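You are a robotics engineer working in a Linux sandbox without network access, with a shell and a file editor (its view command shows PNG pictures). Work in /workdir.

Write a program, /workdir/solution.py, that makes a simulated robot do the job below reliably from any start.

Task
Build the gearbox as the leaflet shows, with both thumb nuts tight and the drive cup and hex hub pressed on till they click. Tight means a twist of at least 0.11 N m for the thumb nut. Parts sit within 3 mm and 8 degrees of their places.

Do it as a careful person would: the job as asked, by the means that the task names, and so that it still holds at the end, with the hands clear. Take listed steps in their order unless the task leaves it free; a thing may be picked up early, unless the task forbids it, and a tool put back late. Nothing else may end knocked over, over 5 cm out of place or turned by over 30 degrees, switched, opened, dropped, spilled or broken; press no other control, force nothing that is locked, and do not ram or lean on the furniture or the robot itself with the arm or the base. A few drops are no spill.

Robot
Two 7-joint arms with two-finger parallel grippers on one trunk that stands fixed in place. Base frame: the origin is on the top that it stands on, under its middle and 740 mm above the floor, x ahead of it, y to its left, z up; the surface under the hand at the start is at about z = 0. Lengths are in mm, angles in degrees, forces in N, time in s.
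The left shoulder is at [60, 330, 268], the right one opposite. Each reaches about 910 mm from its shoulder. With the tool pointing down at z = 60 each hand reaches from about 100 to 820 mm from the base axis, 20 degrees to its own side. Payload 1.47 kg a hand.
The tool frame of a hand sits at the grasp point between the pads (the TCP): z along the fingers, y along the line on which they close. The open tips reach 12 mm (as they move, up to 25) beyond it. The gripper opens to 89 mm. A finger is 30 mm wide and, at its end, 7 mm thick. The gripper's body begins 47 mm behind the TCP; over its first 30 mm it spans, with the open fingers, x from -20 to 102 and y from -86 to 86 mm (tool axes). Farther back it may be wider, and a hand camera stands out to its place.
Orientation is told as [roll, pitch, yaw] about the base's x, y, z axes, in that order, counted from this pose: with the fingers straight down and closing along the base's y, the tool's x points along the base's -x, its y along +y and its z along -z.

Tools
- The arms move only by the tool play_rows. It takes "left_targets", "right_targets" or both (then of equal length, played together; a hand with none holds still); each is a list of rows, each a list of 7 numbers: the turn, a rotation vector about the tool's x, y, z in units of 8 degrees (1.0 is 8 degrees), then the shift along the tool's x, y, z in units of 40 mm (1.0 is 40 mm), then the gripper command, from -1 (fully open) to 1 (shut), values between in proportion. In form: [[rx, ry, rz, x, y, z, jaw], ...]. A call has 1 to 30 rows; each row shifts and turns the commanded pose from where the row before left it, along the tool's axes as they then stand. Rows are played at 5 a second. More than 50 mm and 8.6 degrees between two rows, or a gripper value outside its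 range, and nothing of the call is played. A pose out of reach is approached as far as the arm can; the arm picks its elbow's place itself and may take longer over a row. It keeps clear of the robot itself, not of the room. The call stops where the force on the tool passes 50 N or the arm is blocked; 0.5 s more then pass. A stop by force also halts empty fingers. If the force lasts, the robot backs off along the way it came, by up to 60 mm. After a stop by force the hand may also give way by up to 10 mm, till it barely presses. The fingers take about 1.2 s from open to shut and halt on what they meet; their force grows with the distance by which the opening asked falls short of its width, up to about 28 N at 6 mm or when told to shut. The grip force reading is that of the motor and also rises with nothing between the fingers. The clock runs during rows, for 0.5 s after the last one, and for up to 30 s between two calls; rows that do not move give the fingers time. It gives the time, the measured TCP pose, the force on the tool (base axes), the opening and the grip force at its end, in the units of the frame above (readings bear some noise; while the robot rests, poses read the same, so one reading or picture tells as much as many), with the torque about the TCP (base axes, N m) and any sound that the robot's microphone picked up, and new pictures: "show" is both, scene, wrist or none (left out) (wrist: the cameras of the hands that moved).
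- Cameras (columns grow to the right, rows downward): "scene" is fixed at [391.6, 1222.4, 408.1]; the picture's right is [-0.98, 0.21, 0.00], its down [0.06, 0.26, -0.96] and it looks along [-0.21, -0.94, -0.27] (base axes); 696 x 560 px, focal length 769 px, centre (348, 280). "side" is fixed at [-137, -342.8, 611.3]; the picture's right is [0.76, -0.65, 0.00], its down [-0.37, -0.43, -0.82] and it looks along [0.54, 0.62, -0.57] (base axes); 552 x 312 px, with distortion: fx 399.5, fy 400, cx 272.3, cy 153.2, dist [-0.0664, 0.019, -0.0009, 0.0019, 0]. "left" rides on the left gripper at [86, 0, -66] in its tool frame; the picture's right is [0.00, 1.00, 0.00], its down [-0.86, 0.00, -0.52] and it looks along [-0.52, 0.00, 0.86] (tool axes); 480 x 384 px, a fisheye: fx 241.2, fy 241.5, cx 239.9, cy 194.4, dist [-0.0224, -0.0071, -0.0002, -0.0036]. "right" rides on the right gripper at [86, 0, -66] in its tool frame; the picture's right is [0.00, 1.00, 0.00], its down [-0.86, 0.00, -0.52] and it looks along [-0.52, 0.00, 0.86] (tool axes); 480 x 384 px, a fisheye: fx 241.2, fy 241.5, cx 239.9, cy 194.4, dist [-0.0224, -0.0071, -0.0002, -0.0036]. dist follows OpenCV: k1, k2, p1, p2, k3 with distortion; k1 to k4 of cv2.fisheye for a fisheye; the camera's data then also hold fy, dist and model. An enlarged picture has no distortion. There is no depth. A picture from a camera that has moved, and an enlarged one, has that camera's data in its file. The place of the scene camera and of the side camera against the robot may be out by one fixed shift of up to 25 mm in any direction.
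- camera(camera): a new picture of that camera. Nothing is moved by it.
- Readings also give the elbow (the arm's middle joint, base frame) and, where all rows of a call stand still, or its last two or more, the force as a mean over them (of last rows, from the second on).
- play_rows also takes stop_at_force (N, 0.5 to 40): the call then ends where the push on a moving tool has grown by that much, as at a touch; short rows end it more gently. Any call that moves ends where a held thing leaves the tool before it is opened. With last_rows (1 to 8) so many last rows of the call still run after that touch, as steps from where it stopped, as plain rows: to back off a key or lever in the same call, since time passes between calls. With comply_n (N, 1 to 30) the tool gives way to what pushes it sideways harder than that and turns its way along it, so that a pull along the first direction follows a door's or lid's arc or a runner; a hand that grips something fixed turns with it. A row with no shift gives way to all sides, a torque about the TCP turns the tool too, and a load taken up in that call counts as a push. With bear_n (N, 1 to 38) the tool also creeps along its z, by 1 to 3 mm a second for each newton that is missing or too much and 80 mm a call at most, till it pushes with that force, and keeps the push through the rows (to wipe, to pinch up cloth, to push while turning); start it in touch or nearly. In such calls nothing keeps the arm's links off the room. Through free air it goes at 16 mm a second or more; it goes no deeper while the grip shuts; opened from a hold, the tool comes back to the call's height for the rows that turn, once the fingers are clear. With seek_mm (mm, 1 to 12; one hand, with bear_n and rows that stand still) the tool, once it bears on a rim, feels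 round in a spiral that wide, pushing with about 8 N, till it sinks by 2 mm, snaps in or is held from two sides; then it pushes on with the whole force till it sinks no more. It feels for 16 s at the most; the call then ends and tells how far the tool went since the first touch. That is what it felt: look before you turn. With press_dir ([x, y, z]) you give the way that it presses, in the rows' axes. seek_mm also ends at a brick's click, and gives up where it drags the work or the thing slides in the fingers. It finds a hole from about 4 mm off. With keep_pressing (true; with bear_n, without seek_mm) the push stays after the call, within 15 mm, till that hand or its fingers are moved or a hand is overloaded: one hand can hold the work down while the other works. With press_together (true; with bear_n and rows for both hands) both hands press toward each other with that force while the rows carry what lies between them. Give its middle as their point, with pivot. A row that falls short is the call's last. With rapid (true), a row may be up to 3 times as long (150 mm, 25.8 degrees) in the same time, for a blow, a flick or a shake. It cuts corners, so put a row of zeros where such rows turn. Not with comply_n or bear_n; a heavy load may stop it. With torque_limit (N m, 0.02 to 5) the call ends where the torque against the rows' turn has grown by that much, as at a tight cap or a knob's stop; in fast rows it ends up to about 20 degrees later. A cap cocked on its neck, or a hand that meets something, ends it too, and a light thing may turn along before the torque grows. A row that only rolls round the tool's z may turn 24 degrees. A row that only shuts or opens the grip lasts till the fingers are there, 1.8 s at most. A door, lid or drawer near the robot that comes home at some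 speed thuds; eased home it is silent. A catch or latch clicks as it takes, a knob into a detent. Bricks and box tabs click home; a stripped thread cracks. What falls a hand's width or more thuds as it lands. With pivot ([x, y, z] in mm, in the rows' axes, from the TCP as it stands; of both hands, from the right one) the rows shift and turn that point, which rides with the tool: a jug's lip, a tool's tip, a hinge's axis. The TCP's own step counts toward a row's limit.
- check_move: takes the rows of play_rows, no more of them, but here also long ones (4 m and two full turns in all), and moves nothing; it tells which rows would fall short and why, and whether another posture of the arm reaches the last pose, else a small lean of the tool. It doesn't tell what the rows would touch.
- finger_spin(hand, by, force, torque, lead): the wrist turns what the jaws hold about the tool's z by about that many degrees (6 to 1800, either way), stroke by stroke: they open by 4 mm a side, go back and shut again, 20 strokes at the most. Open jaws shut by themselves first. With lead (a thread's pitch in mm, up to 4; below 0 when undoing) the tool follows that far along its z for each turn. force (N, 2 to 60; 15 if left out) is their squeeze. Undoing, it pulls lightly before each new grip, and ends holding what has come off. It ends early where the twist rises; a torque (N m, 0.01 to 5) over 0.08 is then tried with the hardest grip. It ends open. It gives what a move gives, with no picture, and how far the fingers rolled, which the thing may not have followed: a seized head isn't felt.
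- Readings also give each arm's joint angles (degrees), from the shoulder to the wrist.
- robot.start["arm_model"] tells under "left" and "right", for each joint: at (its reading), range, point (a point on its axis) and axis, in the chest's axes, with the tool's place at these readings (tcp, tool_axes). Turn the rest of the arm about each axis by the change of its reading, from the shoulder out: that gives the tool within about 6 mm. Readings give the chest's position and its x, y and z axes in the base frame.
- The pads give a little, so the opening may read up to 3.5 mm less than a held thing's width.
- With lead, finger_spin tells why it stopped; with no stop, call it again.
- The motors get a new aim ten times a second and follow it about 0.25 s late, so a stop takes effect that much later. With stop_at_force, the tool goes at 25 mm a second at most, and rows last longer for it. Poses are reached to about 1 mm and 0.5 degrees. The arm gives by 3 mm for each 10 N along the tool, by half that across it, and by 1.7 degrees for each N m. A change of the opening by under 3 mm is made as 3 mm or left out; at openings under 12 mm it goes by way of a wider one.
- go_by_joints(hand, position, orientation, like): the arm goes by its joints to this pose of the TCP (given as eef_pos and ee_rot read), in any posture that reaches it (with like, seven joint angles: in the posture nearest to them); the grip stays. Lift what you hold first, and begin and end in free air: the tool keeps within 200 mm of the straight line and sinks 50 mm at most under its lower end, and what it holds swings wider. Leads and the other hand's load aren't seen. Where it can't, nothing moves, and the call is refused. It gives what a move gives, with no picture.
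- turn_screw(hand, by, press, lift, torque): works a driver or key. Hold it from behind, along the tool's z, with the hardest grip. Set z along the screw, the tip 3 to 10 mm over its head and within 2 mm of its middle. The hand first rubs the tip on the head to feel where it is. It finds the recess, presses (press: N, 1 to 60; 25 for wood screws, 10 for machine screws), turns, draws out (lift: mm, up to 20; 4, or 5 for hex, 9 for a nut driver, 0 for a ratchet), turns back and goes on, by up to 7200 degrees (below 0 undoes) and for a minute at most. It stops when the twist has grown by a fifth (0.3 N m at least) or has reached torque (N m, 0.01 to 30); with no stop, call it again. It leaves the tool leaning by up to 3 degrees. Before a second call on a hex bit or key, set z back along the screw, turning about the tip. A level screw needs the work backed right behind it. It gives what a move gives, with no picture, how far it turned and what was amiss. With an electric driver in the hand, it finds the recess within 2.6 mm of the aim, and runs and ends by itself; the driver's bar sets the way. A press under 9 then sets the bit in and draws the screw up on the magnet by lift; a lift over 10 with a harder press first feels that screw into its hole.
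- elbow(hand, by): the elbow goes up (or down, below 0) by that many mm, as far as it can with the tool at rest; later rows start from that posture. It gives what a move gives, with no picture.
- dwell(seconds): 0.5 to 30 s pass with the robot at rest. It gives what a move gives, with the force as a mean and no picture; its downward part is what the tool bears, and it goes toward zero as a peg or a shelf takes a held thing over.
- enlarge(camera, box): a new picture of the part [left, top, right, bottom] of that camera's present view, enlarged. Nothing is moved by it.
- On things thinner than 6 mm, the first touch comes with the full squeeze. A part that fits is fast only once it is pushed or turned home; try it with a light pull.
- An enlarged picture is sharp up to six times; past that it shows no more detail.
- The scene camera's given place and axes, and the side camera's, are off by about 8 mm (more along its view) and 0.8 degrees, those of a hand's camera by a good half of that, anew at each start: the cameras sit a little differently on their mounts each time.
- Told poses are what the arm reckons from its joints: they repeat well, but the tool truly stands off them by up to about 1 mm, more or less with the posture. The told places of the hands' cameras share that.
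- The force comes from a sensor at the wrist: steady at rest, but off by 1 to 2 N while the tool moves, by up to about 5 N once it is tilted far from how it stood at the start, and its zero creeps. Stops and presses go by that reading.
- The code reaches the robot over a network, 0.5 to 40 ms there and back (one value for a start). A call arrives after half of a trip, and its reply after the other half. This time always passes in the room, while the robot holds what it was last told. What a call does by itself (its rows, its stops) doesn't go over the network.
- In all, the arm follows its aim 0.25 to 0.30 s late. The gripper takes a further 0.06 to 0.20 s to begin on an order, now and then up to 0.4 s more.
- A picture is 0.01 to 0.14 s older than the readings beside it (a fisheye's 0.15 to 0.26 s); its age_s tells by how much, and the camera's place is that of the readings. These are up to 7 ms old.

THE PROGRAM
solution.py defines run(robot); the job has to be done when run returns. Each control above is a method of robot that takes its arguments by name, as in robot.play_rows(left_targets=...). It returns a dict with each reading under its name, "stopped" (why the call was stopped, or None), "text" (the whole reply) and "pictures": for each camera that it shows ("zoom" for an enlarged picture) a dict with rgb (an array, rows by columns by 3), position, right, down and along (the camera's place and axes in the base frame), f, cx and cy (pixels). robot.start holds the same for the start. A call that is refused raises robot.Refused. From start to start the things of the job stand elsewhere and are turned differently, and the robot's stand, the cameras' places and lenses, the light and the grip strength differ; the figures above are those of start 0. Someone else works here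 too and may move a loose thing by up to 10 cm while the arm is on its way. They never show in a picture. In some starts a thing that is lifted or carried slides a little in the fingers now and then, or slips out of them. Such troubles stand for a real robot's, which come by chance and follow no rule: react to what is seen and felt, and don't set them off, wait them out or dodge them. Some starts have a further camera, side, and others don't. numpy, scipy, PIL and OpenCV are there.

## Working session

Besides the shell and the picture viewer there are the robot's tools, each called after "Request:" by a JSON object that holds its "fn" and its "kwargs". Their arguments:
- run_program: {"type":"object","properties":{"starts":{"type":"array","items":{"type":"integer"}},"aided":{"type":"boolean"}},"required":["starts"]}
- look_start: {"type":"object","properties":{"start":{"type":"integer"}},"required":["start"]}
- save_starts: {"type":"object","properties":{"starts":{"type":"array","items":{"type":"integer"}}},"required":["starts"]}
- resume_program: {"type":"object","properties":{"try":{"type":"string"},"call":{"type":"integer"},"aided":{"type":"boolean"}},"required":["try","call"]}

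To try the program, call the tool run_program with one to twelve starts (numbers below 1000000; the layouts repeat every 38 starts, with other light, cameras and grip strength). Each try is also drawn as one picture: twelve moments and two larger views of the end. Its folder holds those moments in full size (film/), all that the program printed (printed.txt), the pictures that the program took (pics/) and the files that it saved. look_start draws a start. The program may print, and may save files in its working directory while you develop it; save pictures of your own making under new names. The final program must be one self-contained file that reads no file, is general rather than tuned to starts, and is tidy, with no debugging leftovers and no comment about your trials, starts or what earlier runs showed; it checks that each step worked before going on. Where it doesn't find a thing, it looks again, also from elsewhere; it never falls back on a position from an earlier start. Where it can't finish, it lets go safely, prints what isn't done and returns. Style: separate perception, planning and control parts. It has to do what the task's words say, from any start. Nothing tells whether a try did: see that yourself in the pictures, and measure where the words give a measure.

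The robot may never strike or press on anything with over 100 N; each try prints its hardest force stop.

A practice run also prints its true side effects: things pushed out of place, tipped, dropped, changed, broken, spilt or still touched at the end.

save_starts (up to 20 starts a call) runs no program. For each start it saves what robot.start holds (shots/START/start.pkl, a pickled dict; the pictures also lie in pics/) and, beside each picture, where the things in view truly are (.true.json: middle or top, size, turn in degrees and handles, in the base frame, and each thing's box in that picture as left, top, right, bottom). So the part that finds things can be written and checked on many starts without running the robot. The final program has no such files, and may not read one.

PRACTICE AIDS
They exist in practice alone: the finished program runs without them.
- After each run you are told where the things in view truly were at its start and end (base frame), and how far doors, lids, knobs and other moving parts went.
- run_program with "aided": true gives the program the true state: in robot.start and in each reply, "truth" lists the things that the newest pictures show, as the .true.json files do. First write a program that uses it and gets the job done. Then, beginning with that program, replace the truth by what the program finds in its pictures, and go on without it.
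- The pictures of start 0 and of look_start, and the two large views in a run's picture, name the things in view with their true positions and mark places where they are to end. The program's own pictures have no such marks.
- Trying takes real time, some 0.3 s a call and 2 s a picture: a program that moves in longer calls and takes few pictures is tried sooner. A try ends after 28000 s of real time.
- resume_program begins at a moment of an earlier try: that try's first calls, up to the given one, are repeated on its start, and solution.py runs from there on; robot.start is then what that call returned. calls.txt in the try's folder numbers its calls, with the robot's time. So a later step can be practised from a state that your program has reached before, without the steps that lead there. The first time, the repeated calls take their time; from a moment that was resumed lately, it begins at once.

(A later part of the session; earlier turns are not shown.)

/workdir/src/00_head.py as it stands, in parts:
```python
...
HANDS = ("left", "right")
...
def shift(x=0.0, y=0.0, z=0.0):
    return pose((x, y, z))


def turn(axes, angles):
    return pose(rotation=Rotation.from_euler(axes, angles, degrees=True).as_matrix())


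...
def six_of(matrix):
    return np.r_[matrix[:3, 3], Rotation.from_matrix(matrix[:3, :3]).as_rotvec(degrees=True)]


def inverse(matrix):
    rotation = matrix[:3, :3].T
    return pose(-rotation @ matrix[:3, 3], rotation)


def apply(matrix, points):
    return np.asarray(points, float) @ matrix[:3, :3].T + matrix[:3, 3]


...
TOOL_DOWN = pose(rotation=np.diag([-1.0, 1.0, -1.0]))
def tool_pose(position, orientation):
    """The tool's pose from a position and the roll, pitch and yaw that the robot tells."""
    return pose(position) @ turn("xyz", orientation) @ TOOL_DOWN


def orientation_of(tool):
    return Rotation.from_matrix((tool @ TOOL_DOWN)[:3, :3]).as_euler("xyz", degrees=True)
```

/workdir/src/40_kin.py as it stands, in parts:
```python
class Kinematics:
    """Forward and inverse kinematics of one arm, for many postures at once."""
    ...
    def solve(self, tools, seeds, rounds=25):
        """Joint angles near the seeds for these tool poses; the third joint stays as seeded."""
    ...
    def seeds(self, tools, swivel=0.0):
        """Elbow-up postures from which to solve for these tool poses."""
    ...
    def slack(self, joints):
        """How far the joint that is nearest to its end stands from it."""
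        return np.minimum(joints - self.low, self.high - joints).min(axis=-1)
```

```bash
cd /workdir; cat > tools/lib0.py <<'E'
import time, pickle, os
MOUNT=pose([86.3,0,-65.7],np.array([[0,1,0],[-.85584,0,-.51725],[-.51725,0,.85584]]).T)
def TD(p,yaw=0,tilt=0,roll=0): return pose(p)@turn('z',yaw)@turn('y',-tilt)@turn('x',roll)@TOOL_DOWN
class Dev:
    def __init__(s,robot):
        s.robot=robot; s.r=robot.start; s.pics=[]; s.cmd={h:s.pose(h) for h in HANDS}
        s.jaw={h:(1 if s.r[h+'_grasp_force']>10 else float(np.clip(1-2*s.r[h+'_grip_width']/88.8,-1,1))) for h in HANDS}
        am=robot.start.get('arm_model') or pickle.load(open('/workdir/shots/9/start.pkl','rb'))['arm_model']
        s.K={h:Kinematics(am[h],np.array([0,0,268.])) for h in HANDS}
    def pose(s,h): return tool_pose(s.r[h+'_eef_pos'],s.r[h+'_ee_rot'])
    def rows(s,h,T1,step=40,astep=8):
        T=s.cmd[h]; rv=six_of(inverse(T)@T1)[3:]; d=T1[:3,3]-T[:3,3]
        n=int(max(1,np.ceil(np.linalg.norm(d)/step),np.ceil(np.linalg.norm(rv)/astep)))
        out=[];Rk=T[:3,:3]
        for k in range(n):
            out.append(list(rv/n/8)+list(Rk.T@d/n/40)+[s.jaw[h]])
            Rk=Rk@Rotation.from_rotvec(rv/n,degrees=True).as_matrix()
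        return [[float(x) for x in r] for r in out]
    def call(s,h,name,**k):
        t=time.time(); s.r=getattr(s.robot,name)(**k); s.show(h,name,time.time()-t); return s.r
    def play(s,h,rows,**k): return s.call(h,'play_rows',**{h+'_targets':rows},**k)
    def show(s,h,name,dt=0):
        r=s.r
        print(f" {name[:6]} t={r['time_s']} ({dt:.1f})",h[0],r[h+'_eef_pos'],r[h+'_ee_rot'],'F',r.get(h+'_mean force',r[h+'_force']),'T',r[h+'_ft_torque'],'w',r[h+'_grip_width'],r[h+'_grasp_force'],'q',[round(x) for x in r[h+'_joint angles']] if name=='go_by_joints' else '','STOP:'+r['stopped'] if r['stopped'] else '',[l for l in r['text'].split('\n') if not l.startswith(('left_','right_','time_s','chest','head')) and 'joints allow' not in l] or '')
    def go(s,h,T,step=40,astep=8,still=0,**k):
        rows=s.rows(h,T,step,astep)+[[0]*6+[s.jaw[h]]]*still
        while rows:
            r=s.play(h,rows[:30],**k); rows=rows[30:]
            if r['stopped']: break
        s.cmd[h]=T
        if r['stopped'] or 'out of reach' in r['text']: s.sync(h)
        return r
    def dz(s,h,z,**k): return s.go(h,shift(z=z)@s.cmd[h],**k)
    def sync(s,h):
        s.call(h,'dwell',seconds=0.5); s.cmd[h]=s.pose(h)
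    def ik(s,h,T):
        best=None
        for sw in (0,30,-30,60,-60):
            q,ok=s.K[h].solve(T[None],s.K[h].seeds(T[None],sw))
            if ok[0] and s.K[h].slack(q)[0]>12: return q[0]
    def fly(s,h,T):
        q=s.ik(h,T)
        if q is None: print('NO IK'); return False
        try: s.call(h,'go_by_joints',hand=h,position=[float(x) for x in T[:3,3]],orientation=[float(x) for x in orientation_of(T)],like=[float(x) for x in q])
        except s.robot.Refused as e: print('REFUSED',e); return False
        print('     want',T[:3,3].round(1),q.round()); s.cmd[h]=T; return True
    def grip(s,h,w,**k):
        s.jaw[h]=float(np.clip(1-2*w/88.8,-1,1)); return s.play(h,[[0,0,0,0,0,0,s.jaw[h]]],**k)
    def shot(s,h,box=None,tag=''):
        r=s.robot.camera(camera=h) if box is None else s.robot.enlarge(camera=h,box=[float(x) for x in box])
        p=list(r['pictures'].values())[0]; p=dict(p); p['tag']=tag; p['hand']=h; p['read']={k:v for k,v in s.r.items() if k not in('pictures',)}; p['truth']=r.get('truth')
        s.pics.append(p); print('  pic',len(s.pics)-1,tag,p['f']); return p
    def zoom(s,h,X,rad,tag=''):
        if h in HANDS:
            C=s.pose(h)@MOUNT; c=apply(inverse(C),X); r=np.hypot(*c[:2]); th=np.arctan2(r,c[2]); th*=1-.0224*th**2-.0071*th**4
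            u=np.array([239.9,194.4])+241.2*th*c[:2]/r; w=241.2*rad/np.linalg.norm(c); W,H=480,384; wy=w
        else:
            p=s.robot.start['pictures'][h]; v=np.array(X)-p['position']; c=np.array([v@p['right'],v@p['down'],v@p['along']]); u=np.array([p['cx'],p['cy']])+p['f']*c[:2]/c[2]; H,W=p['rgb'].shape[:2]; wy=p['f']*rad/c[2]; w=wy*W/H
        b=[max(0,u[0]-w),max(0,u[1]-wy),min(W,u[0]+w),min(H,u[1]+wy)]
        if b[2]-b[0]<8 or b[3]-b[1]<8: print('not in view',tag); return
        return s.shot(h,b,tag)
    def look(s,h,X,dist,yaw,tilt=0,off=8):
        T=TD([0,0,0],yaw,tilt); a=np.radians(31.1-off)
        T[:3,3]=np.array(X)-T[:3,:3]@([-np.sin(a)*dist,0,np.cos(a)*dist]+MOUNT[:3,3])
        ok=s.fly(h,T)
        if ok: s.call(h,'dwell',seconds=0.5)
        return ok
    def save(s): pickle.dump(s.pics,open('pics.pkl','wb'))
E
cat > /tmp/main.py <<'E'
def run(robot):
    d=Dev(robot); h='right'
    T={t['name']:np.array(t['centre']) for t in robot.start['truth']}
    d.fly('left',TD([300,400,350],150))
    B=np.array([222,-91,9.])
    for yaw,dist,tilt in ((120,230,0),(180,230,0),(240,230,0),(300,230,0),(360,230,0),(240,300,0),(240,200,-20),(180,230,25),(270,230,30)):
        if not d.look(h,B,dist,yaw,tilt): continue
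        d.zoom(h,B+[0,0,10],85,'base')
        if yaw in (180,300) and dist==230 and tilt==0:
            for k in (-48,0,48): d.zoom(h,B+k*np.array([np.cos(np.radians(-171)),np.sin(np.radians(-171)),0]),36,'base')
    for name,rad,dist in (('input gear',30,200),('output gear',34,200),('thumb nut',20,170),('hex hub',22,170),('drive cup',22,170),('cluster gear',30,200)):
        for yaw,tilt in ((100,0),(200,0),(280,30)):
            if name=='cluster gear' and yaw==200: yaw=330
            if d.look(h,T[name],dist,yaw,tilt): d.zoom(h,T[name],rad,name)
    X=np.array([325,44,17.])
    for yaw,tilt in ((100,0),(200,0),(280,30)):
        if d.look(h,X,170,yaw,tilt): d.zoom(h,X,22,'bearing'); d.zoom(h,[333,90,12],85,'rack')
    X=np.array([176,76,33.])
    for yaw,tilt in ((126,0),(216,0),(306,0),(170,25)):
        if not d.look(h,X,220,yaw,tilt): continue
        d.zoom(h,X-[0,0,8],85,'cover')
        if yaw==216:
            for k in (-48,0,48): d.zoom(h,X+k*np.array([np.cos(np.radians(126)),np.sin(np.radians(126)),0]),36,'cover')
    d.save()
E
cat src/00_head.py src/40_kin.py tools/lib0.py /tmp/main.py > solution.py
```

```text
(no output)
```

Request:
{"fn": "run_program", "kwargs": {"starts": [9], "aided": true}}

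```text
start 9: the program ran to its end; ended at 114 s after 103 calls; force stops 0; side effects: none; picture: runs/007_start9/film.png
truly, at the start (base frame, mm): gearbox base middle [222.0, -91.0, 27.0], turned -171.0 degrees; skate bearing middle [301.0, 124.0, 17.0], turned -73.0 degrees; skate bearing middle [313.0, 84.0, 17.0], turned -73.0 degrees; skate bearing middle [325.0, 44.0, 17.0], turned -73.0 degrees; skate bearing middle [341.0, 136.0, 17.0], turned -73.0 degrees; skate bearing middle [353.0, 96.0, 17.0], turned -73.0 degrees; skate bearing middle [365.0, 56.0, 17.0], turned -73.0 degrees; input gear middle [325.0, -223.0, 28.0], turned -73.0 degrees; cluster gear middle [478.0, -115.0, 21.0], turned -44.0 degrees; output gear middle [389.0, -299.0, 28.0], turned 9.0 degrees; gearbox cover middle [176.0, 76.0, 16.0], turned 126.0 degrees; thumb nut middle [328.0, -327.0, 7.0], turned 175.0 degrees; thumb nut middle [174.0, -298.0, 7.0], turned 23.0 degrees; drive cup middle [380.0, -44.0, 8.0], turned -11.0 degrees; hex hub middle [367.0, -92.0, 8.0], turned 14.0 degrees; leaflet middle [630.0, -69.0, 133.0], turned -90.0 degrees
truly, at the end (base frame, mm): gearbox base middle [222.0, -91.0, 27.0], turned -171.0 degrees; skate bearing middle [301.0, 124.0, 17.0], turned -73.0 degrees; skate bearing middle [313.0, 84.0, 17.0], turned -73.0 degrees; skate bearing middle [325.0, 44.0, 17.0], turned -73.0 degrees; skate bearing middle [341.0, 136.0, 17.0], turned -73.0 degrees; skate bearing middle [353.0, 96.0, 17.0], turned -73.0 degrees; skate bearing middle [365.0, 56.0, 17.0], turned -73.0 degrees; input gear middle [325.0, -223.0, 28.0], turned -73.0 degrees; cluster gear middle [478.0, -115.0, 21.0], turned -44.0 degrees;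 output gear middle [389.0, -299.0, 28.0], turned 9.0 degrees; gearbox cover middle [176.0, 76.0, 16.0], turned 126.0 degrees; thumb nut middle [328.0, -327.0, 7.0], turned 175.0 degrees; thumb nut middle [174.0, -298.0, 7.0], turned 23.0 degrees; drive cup middle [380.0, -44.0, 8.0], turned -11.0 degrees; hex hub middle [367.0, -92.0, 8.0], turned 14.0 degrees; bearing rack middle [333.0, 90.0, 9.0], turned -73.0 degrees
   want [321.6  63.3 107.7] [ 56.  10.   0. 126.  -0.  44. 136.]
 dwell t=91.2 (1.3) r [321.4, 63.5, 107.2] [-0.2, 0.1, 100.2] F [0.05, 0.32, -0.41] T [-0.07, 0.0, 0.01] w 88.8 0.2 q   
  pic 29 bearing 1790.6
  pic 30 rack 456.7
 go_by_ t=94.0 (2.1) r [306.9, 36.7, 107.5] [-0.1, 0.2, -159.8] F [-0.1, 0.2, -0.2] T [-0.04, -0.02, 0.0] w 88.8 0.0 q [50, 5, 6, 133, -1, 42, 36]  
     want [306.6  37.3 107.7] [ 56.   5.   0. 133.  -0.  42.  36.]
 dwell t=95.0 (0.6) r [306.9, 36.9, 107.5] [-0.1, 0.2, -159.9] F [-0.08, 0.08, -0.19] T [-0.03, -0.02, 0.0] w 88.8 0.1 q   
  pic 31 bearing 1790.6
  pic 32 rack 274.0
 go_by_ t=97.0 (2.2) r [320.2, 71.8, 105.6] [-0.1, -29.8, -79.9] F [0.2, 0.6, 0.1] T [-0.07, 0.03, -0.02] w 88.8 0.1 q [63, 29, 2, 98, -18, 78, -27]  
     want [320.1  71.9 105.3] [ 65.  29.   0.  98. -17.  78. -28.]
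 dwell t=98.0 (1.2) r [320.1, 71.7, 105.7] [0.0, -29.8, -80.1] F [0.17, 0.58, 0.04] T [-0.07, 0.04, -0.03] w 88.8 0.1 q   
  pic 33 bearing 1790.6
  pic 34 rack 165.9
 go_by_ t=101.8 (3.5) r [176.4, 75.9, 170.0] [0.2, 0.0, 125.9] F [0.1, 0.3, -0.3] T [-0.05, 0.01, 0.0] w 88.8 0.0 q [74, -5, 0, 132, 0, 53, 128]  
     want [176.   76.  169.7] [ 74.  -5.   0. 132.  -0.  52. 128.]
 dwell t=102.8 (0.7) r [176.5, 76.0, 169.9] [0.3, 0.0, 126.0] F [0.09, 0.14, -0.27] T [-0.02, 0.01, -0.01] w 88.8 0.0 q   
  pic 35 cover 542.9
 go_by_ t=105.4 (2.6) r [175.7, 75.9, 169.4] [0.0, -0.1, -143.7] F [0.2, 0.3, 0.3] T [-0.06, 0.02, 0.0] w 88.8 0.0 q [75, -5, -1, 132, 0, 52, 38]  
     want [176.   76.  169.7] [ 74.  -5.   0. 132.  -0.  52.  38.]
 dwell t=106.4 (0.7) r [175.7, 75.9, 169.5] [0.0, -0.1, -143.8] F [0.14, 0.22, 0.12] T [-0.03, 0.02, 0.0] w 88.8 0.1 q   
  pic 36 cover 539.9
  pic 37 cover 1353.6
  pic 38 cover 1402.1
  pic 39 cover 1353.6
 go_by_ t=109.0 (2.5) r [176.1, 75.9, 169.2] [0.1, -0.1, -53.7] F [0.2, -0.2, -0.2] T [0.02, 0.02, 0.0] w 88.8 0.0 q [76, -5, -2, 132, 0, 52, -52]  
     want [176.   76.  169.7] [ 74.  -5.   0. 132.  -0.  52. -52.]
 dwell t=110.0 (1.3) r [176.1, 76.0, 169.2] [0.1, -0.1, -53.8] F [0.16, -0.19, -0.13] T [0.02, 0.03, 0.0] w 88.8 0.1 q   
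  pic 40 cover 540.2
 go_by_ t=112.8 (2.0) r [233.2, 66.0, 156.8] [0.0, -25.2, 170.0] F [0.4, -0.1, 0.1] T [-0.01, 0.01, 0.03] w 88.8 0.0 q [63, 6, -7, 123, 26, 65, 51]  
     want [232.9  66.  156.9] [ 56.   5.   0. 123.  25.  64.  52.]
 dwell t=113.8 (0.6) r [233.0, 65.9, 156.6] [-0.1, -25.2, 170.1] F [0.4, -0.09, 0.15] T [0.0, 0.03, 0.03] w 88.8 0.1 q   
  pic 41 cover 530.6
```

```bash
cd /workdir; grep -v -e pic -e dwell runs/007_start9/printed.txt | cut -c1-230 | head -40; grep -e REF -e "NO IK" runs/007_start9/printed.txt
```

```text
 go_by_ t=2.6 (3.0) l [299.5, 400.5, 349.7] [-0.1, 0.1, 150.3] F [-0.1, 0.0, -0.3] T [0.01, 0.0, 0.0] w 88.8 0.1 q [-17, -45, 0, 134, 0, 91, -46]  
     want [300. 400. 350.] [-16. -44.   0. 133.   0.  91. -46.]
 go_by_ t=5.8 (3.9) r [223.7, -94.6, 154.3] [0.0, 0.2, 120.1] F [-0.1, 0.3, -0.1] T [-0.05, -0.01, -0.01] w 88.8 0.0 q [53, -32, 3, 159, 2, 53, 114]  
     want [224.  -94.4 154.9] [ 55. -32.   0. 159.  -0.  53. 115.]
 go_by_ t=8.7 (2.4) r [225.4, -90.3, 154.4] [0.2, 0.1, -180.0] F [0.0, 0.0, -0.1] T [0.0, -0.01, 0.0] w 88.8 0.1 q [54, -31, 2, 158, 1, 53, 55]  
     want [225.9 -91.  154.9] [ 55. -31.   0. 158.  -0.  53.  55.]
 go_by_ t=11.7 (1.6) r [223.8, -87.8, 154.6] [0.1, -0.1, -119.8] F [-0.1, 0.0, -0.1] T [-0.02, -0.01, 0.0] w 88.8 0.1 q [55, -30, 1, 158, 1, 53, -5]  
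     want [224.  -87.6 154.9] [ 56. -30.   0. 158.  -0.  53.  -4.]
 go_by_ t=14.6 (1.9) r [220.2, -87.4, 154.9] [0.2, -0.1, -60.1] F [-0.2, -0.1, 0.0] T [0.02, -0.04, 0.01] w 88.8 0.1 q [57, -31, 0, 158, 0, 53, -63]  
     want [220.  -87.6 154.9] [ 57. -31.   0. 158.  -0.  53. -63.]
 go_by_ t=17.6 (1.6) r [217.7, -91.1, 154.5] [0.2, -0.1, -0.1] F [0.1, 0.1, 0.1] T [-0.01, 0.01, 0.0] w 88.8 0.0 q [57, -32, -1, 159, 0, 53, -123]  
     want [218.1 -91.  154.9] [  57.  -32.    0.  159.   -0.   53. -123.]
 go_by_ t=21.8 (2.3) r [237.8, -64.5, 219.6] [0.2, 0.0, -120.1] F [-0.3, 0.1, 0.0] T [-0.02, -0.04, 0.0] w 88.8 0.0 q [57, -29, -1, 146, -1, 64, -3]  
     want [237.7 -63.8 219.2] [ 56. -29.   0. 146.  -0.  64.  -4.]
NO IK
 go_by_ t=24.2 (1.4) r [287.4, -91.1, 139.4] [0.1, -24.9, 179.8] F [0.0, -0.2, 0.1] T [0.01, -0.02, 0.02] w 88.8 0.0 q [37, -4, 0, 136, 16, 69, 29]  
     want [287.2 -91.  139.5] [ 37.  -4.   0. 136.  16.  69.  28.]
 go_by_ t=26.8 (1.4) r [221.8, -14.6, 133.2] [0.2, -30.1, -89.8] F [0.1, 0.4, -0.4] T [-0.08, 0.02, -0.01] w 88.8 0.1 q [67, 8, 3, 123, -11, 77, -15]  
     want [222.  -14.7 133.3] [ 69.   8.   0. 123. -10.  77. -16.]
 go_by_ t=30.9 (2.1) r [324.1, -215.6, 146.0] [0.2, -0.1, 99.9] F [-0.2, 0.4, -0.1] T [-0.07, -0.02, -0.01] w 88.8 0.0 q [24, -30, 0, 159, 0, 51, 104]  
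     want [ 323.6 -215.3  146.3] [ 24. -31.   0. 159.  -0.  51. 104.]
 go_by_ t=34.7 (2.6) r [317.4, -225.8, 146.3] [0.1, 0.1, -160.1] F [-0.2, 0.1, -0.3] T [-0.03, -0.03, -0.01] w 88.8 0.0 q [22, -33, 0, 161, 0, 52, 2]  
     want [ 317.6 -225.7  146.3] [ 22. -33.   0. 161.  -0.  52.   2.]
 go_by_ t=37.2 (1.3) r [316.0, -171.3, 134.6] [0.0, -30.3, -80.0] F [-0.1, 0.8, 0.1] T [-0.09, -0.01, -0.01] w 88.8 0.1 q [47, -10, 1, 145, -25, 67, -37]  
     want [ 315.9 -171.4  134.3] [ 48. -10.   0. 145. -25.  67. -37.]
 go_by_ t=41.4 (3.0) r [388.0, -291.4, 146.0] [0.0, -0.2, 99.8] F [-0.1, -0.1, -0.2] T [0.0, -0.02, 0.0] w 88.8 0.1 q [6, -21, 1, 152, 1, 49, 86]  
     want [ 387.6 -291.3  146.3] [  7. -21.   0. 152.  -0.  49.  87.]
 go_by_ t=45.2 (1.8) r [381.3, -301.4, 146.7] [0.0, 0.0, -160.0] F [0.1, -0.2, -0.2] T [0.01, 0.01, -0.01] w 88.8 0.0 q [6, -22, 0, 153, 0, 49, -15]  
     want [ 381.6 -301.7  146.3] [  5. -22.   0. 153.  -0.  49. -15.]
 go_by_ t=47.6 (1.1) r [380.2, -246.9, 134.2] [-0.1, -30.1, -80.0] F [-0.1, 0.5, -0.1] T [-0.07, -0.02, -0.03] w 88.8 0.0 q [32, -10, 0, 146, -32, 60, -48]  
     want [ 379.9 -247.4  134.3] [ 31. -10.   0. 146. -33.  60. -48.]
NO IK
NO IK
NO IK
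 go_by_ t=52.7 (2.8) r [363.8, -72.7, 98.7] [-0.2, -0.1, 99.9] F [-0.3, -0.1, -0.4] T [0.0, -0.05, -0.01] w 88.8 0.0 q [28, -1, 12, 142, 0, 39, 120]  
     want [363.6 -72.7  98.7] [ 40.  -1.   0. 142.  -0.  39. 120.]
 go_by_ t=56.5 (1.9) r [348.4, -98.9, 99.0] [0.1, 0.1, -160.1] F [-0.1, 0.2, 0.0] T [-0.05, -0.01, 0.0] w 88.8 0.0 q [31, -6, 8, 148, 1, 38, 18]  
     want [348.6 -98.7  98.7] [ 39.  -6.   0. 148.  -0.  39.  19.]
 go_by_ t=59.3 (1.3) r [361.9, -64.0, 95.8] [-0.4, -30.0, -79.5] F [-0.4, 0.2, 0.0] T [-0.02, -0.04, 0.03] w 88.8 0.1 q [48, 14, 5, 123, -25, 67, -33]  
     want [362.1 -64.1  96.3] [ 53.  14.   0. 123. -24.  66. -33.]
NO IK
NO IK
NO IK
NO IK
```

```bash
cd /workdir; cat > tools/pm.py <<'E'
import sys,pickle
from PIL import Image, ImageDraw
import numpy as np
def sheet(ims,out,cols=4,size=None,labels=None,gain=1.0):
    ims=[Image.fromarray(np.clip(np.asarray(i,float)*gain,0,255).astype(np.uint8)) for i in ims]
    if size: ims=[i.resize((size,int(i.height*size/i.width)),Image.LANCZOS) for i in ims]
    w=max(i.width for i in ims);h=max(i.height for i in ims); rows=(len(ims)+cols-1)//cols
    M=Image.new('RGB',(w*cols,h*rows)); d=ImageDraw.Draw(M)
    for k,i in enumerate(ims):
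        M.paste(i,((k%cols)*w,(k//cols)*h))
        if labels: d.text(((k%cols)*w+3,(k//cols)*h+3),str(labels[k]),fill=(255,255,0))
    M.save(out)
if __name__=='__main__':
    P=pickle.load(open(sys.argv[1]+'/pics.pkl','rb')); cols=int(sys.argv[2]); size=int(sys.argv[3]) or None
    idx=[]
    for a in sys.argv[4:]:
        idx+=list(range(int(a.split('-')[0]),int(a.split('-')[1])+1)) if '-' in a else [int(a)]
    idx=[i for i in idx if i<len(P)]
    sheet([P[i]['rgb'] for i in idx],'/workdir/v/a.png',cols,size,[f"{i} {P[i]['tag']}" for i in idx],1.3)
E
python3 tools/pm.py runs/007_start9 4 0 14-29
```

```text
(no output)
```

View /workdir/v/a.png

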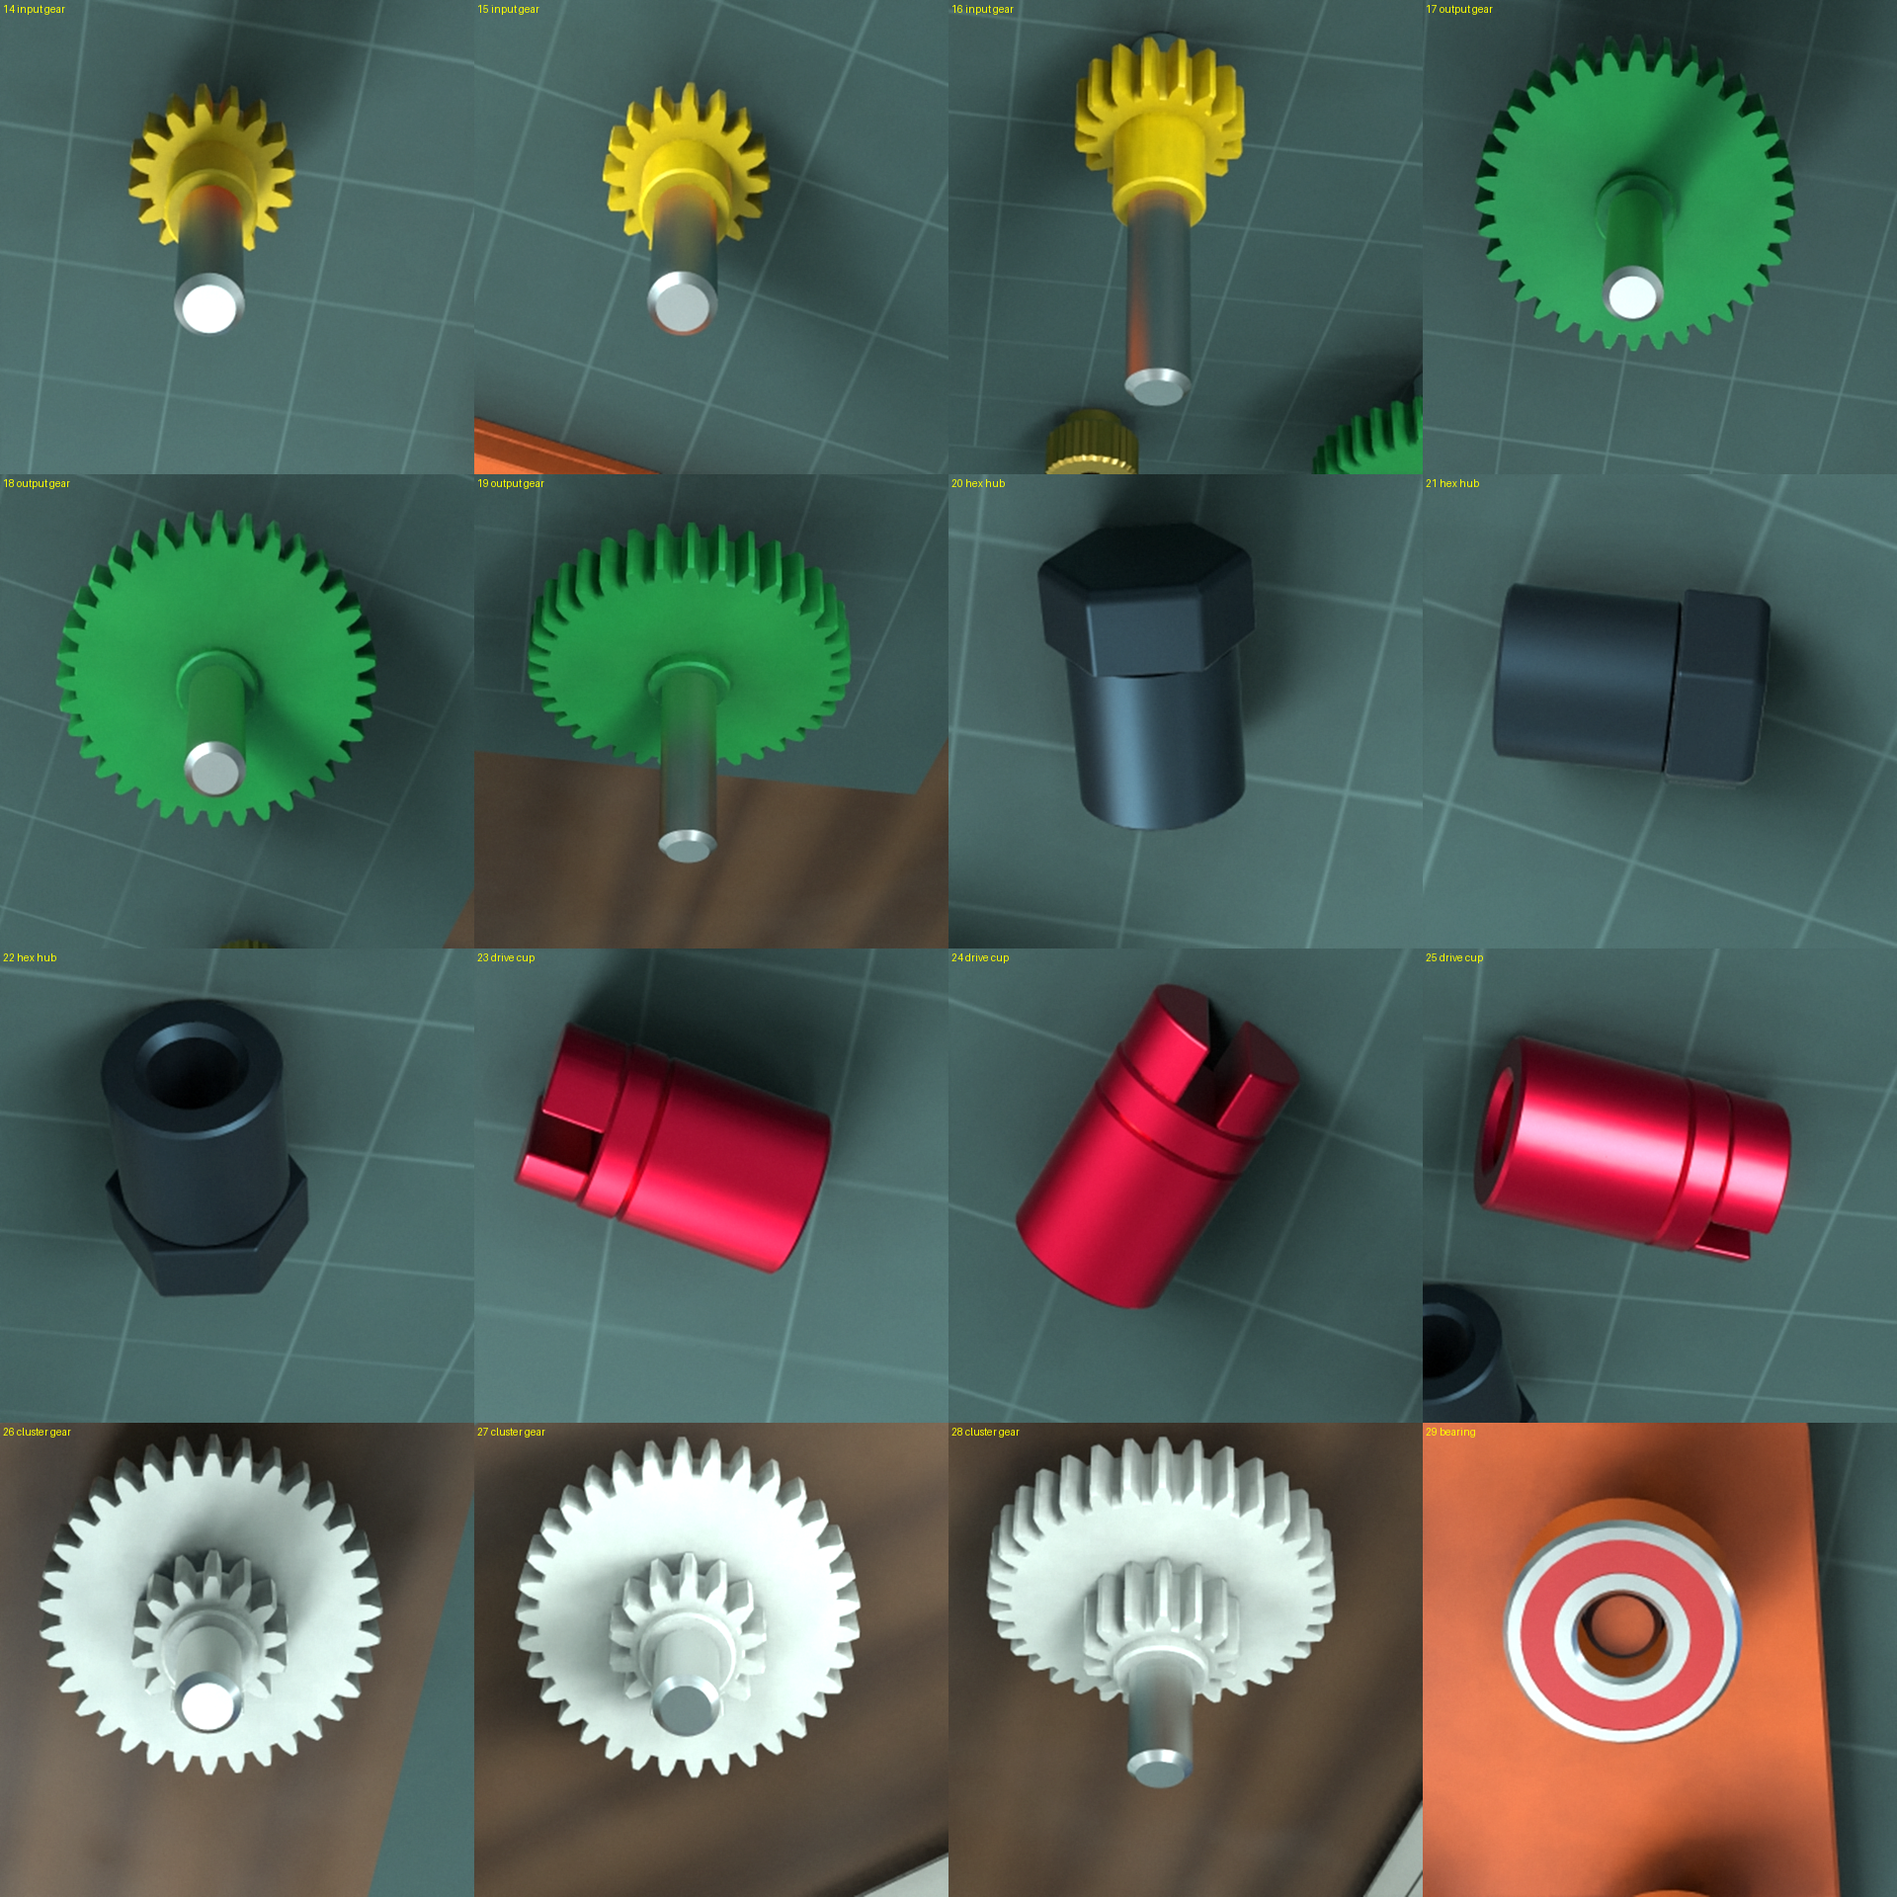

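```bash
cd /workdir; python3 tools/pm.py runs/007_start9 4 0 1 2 4 13 33 34 35 41 36-39
```

```text
(no output)
```

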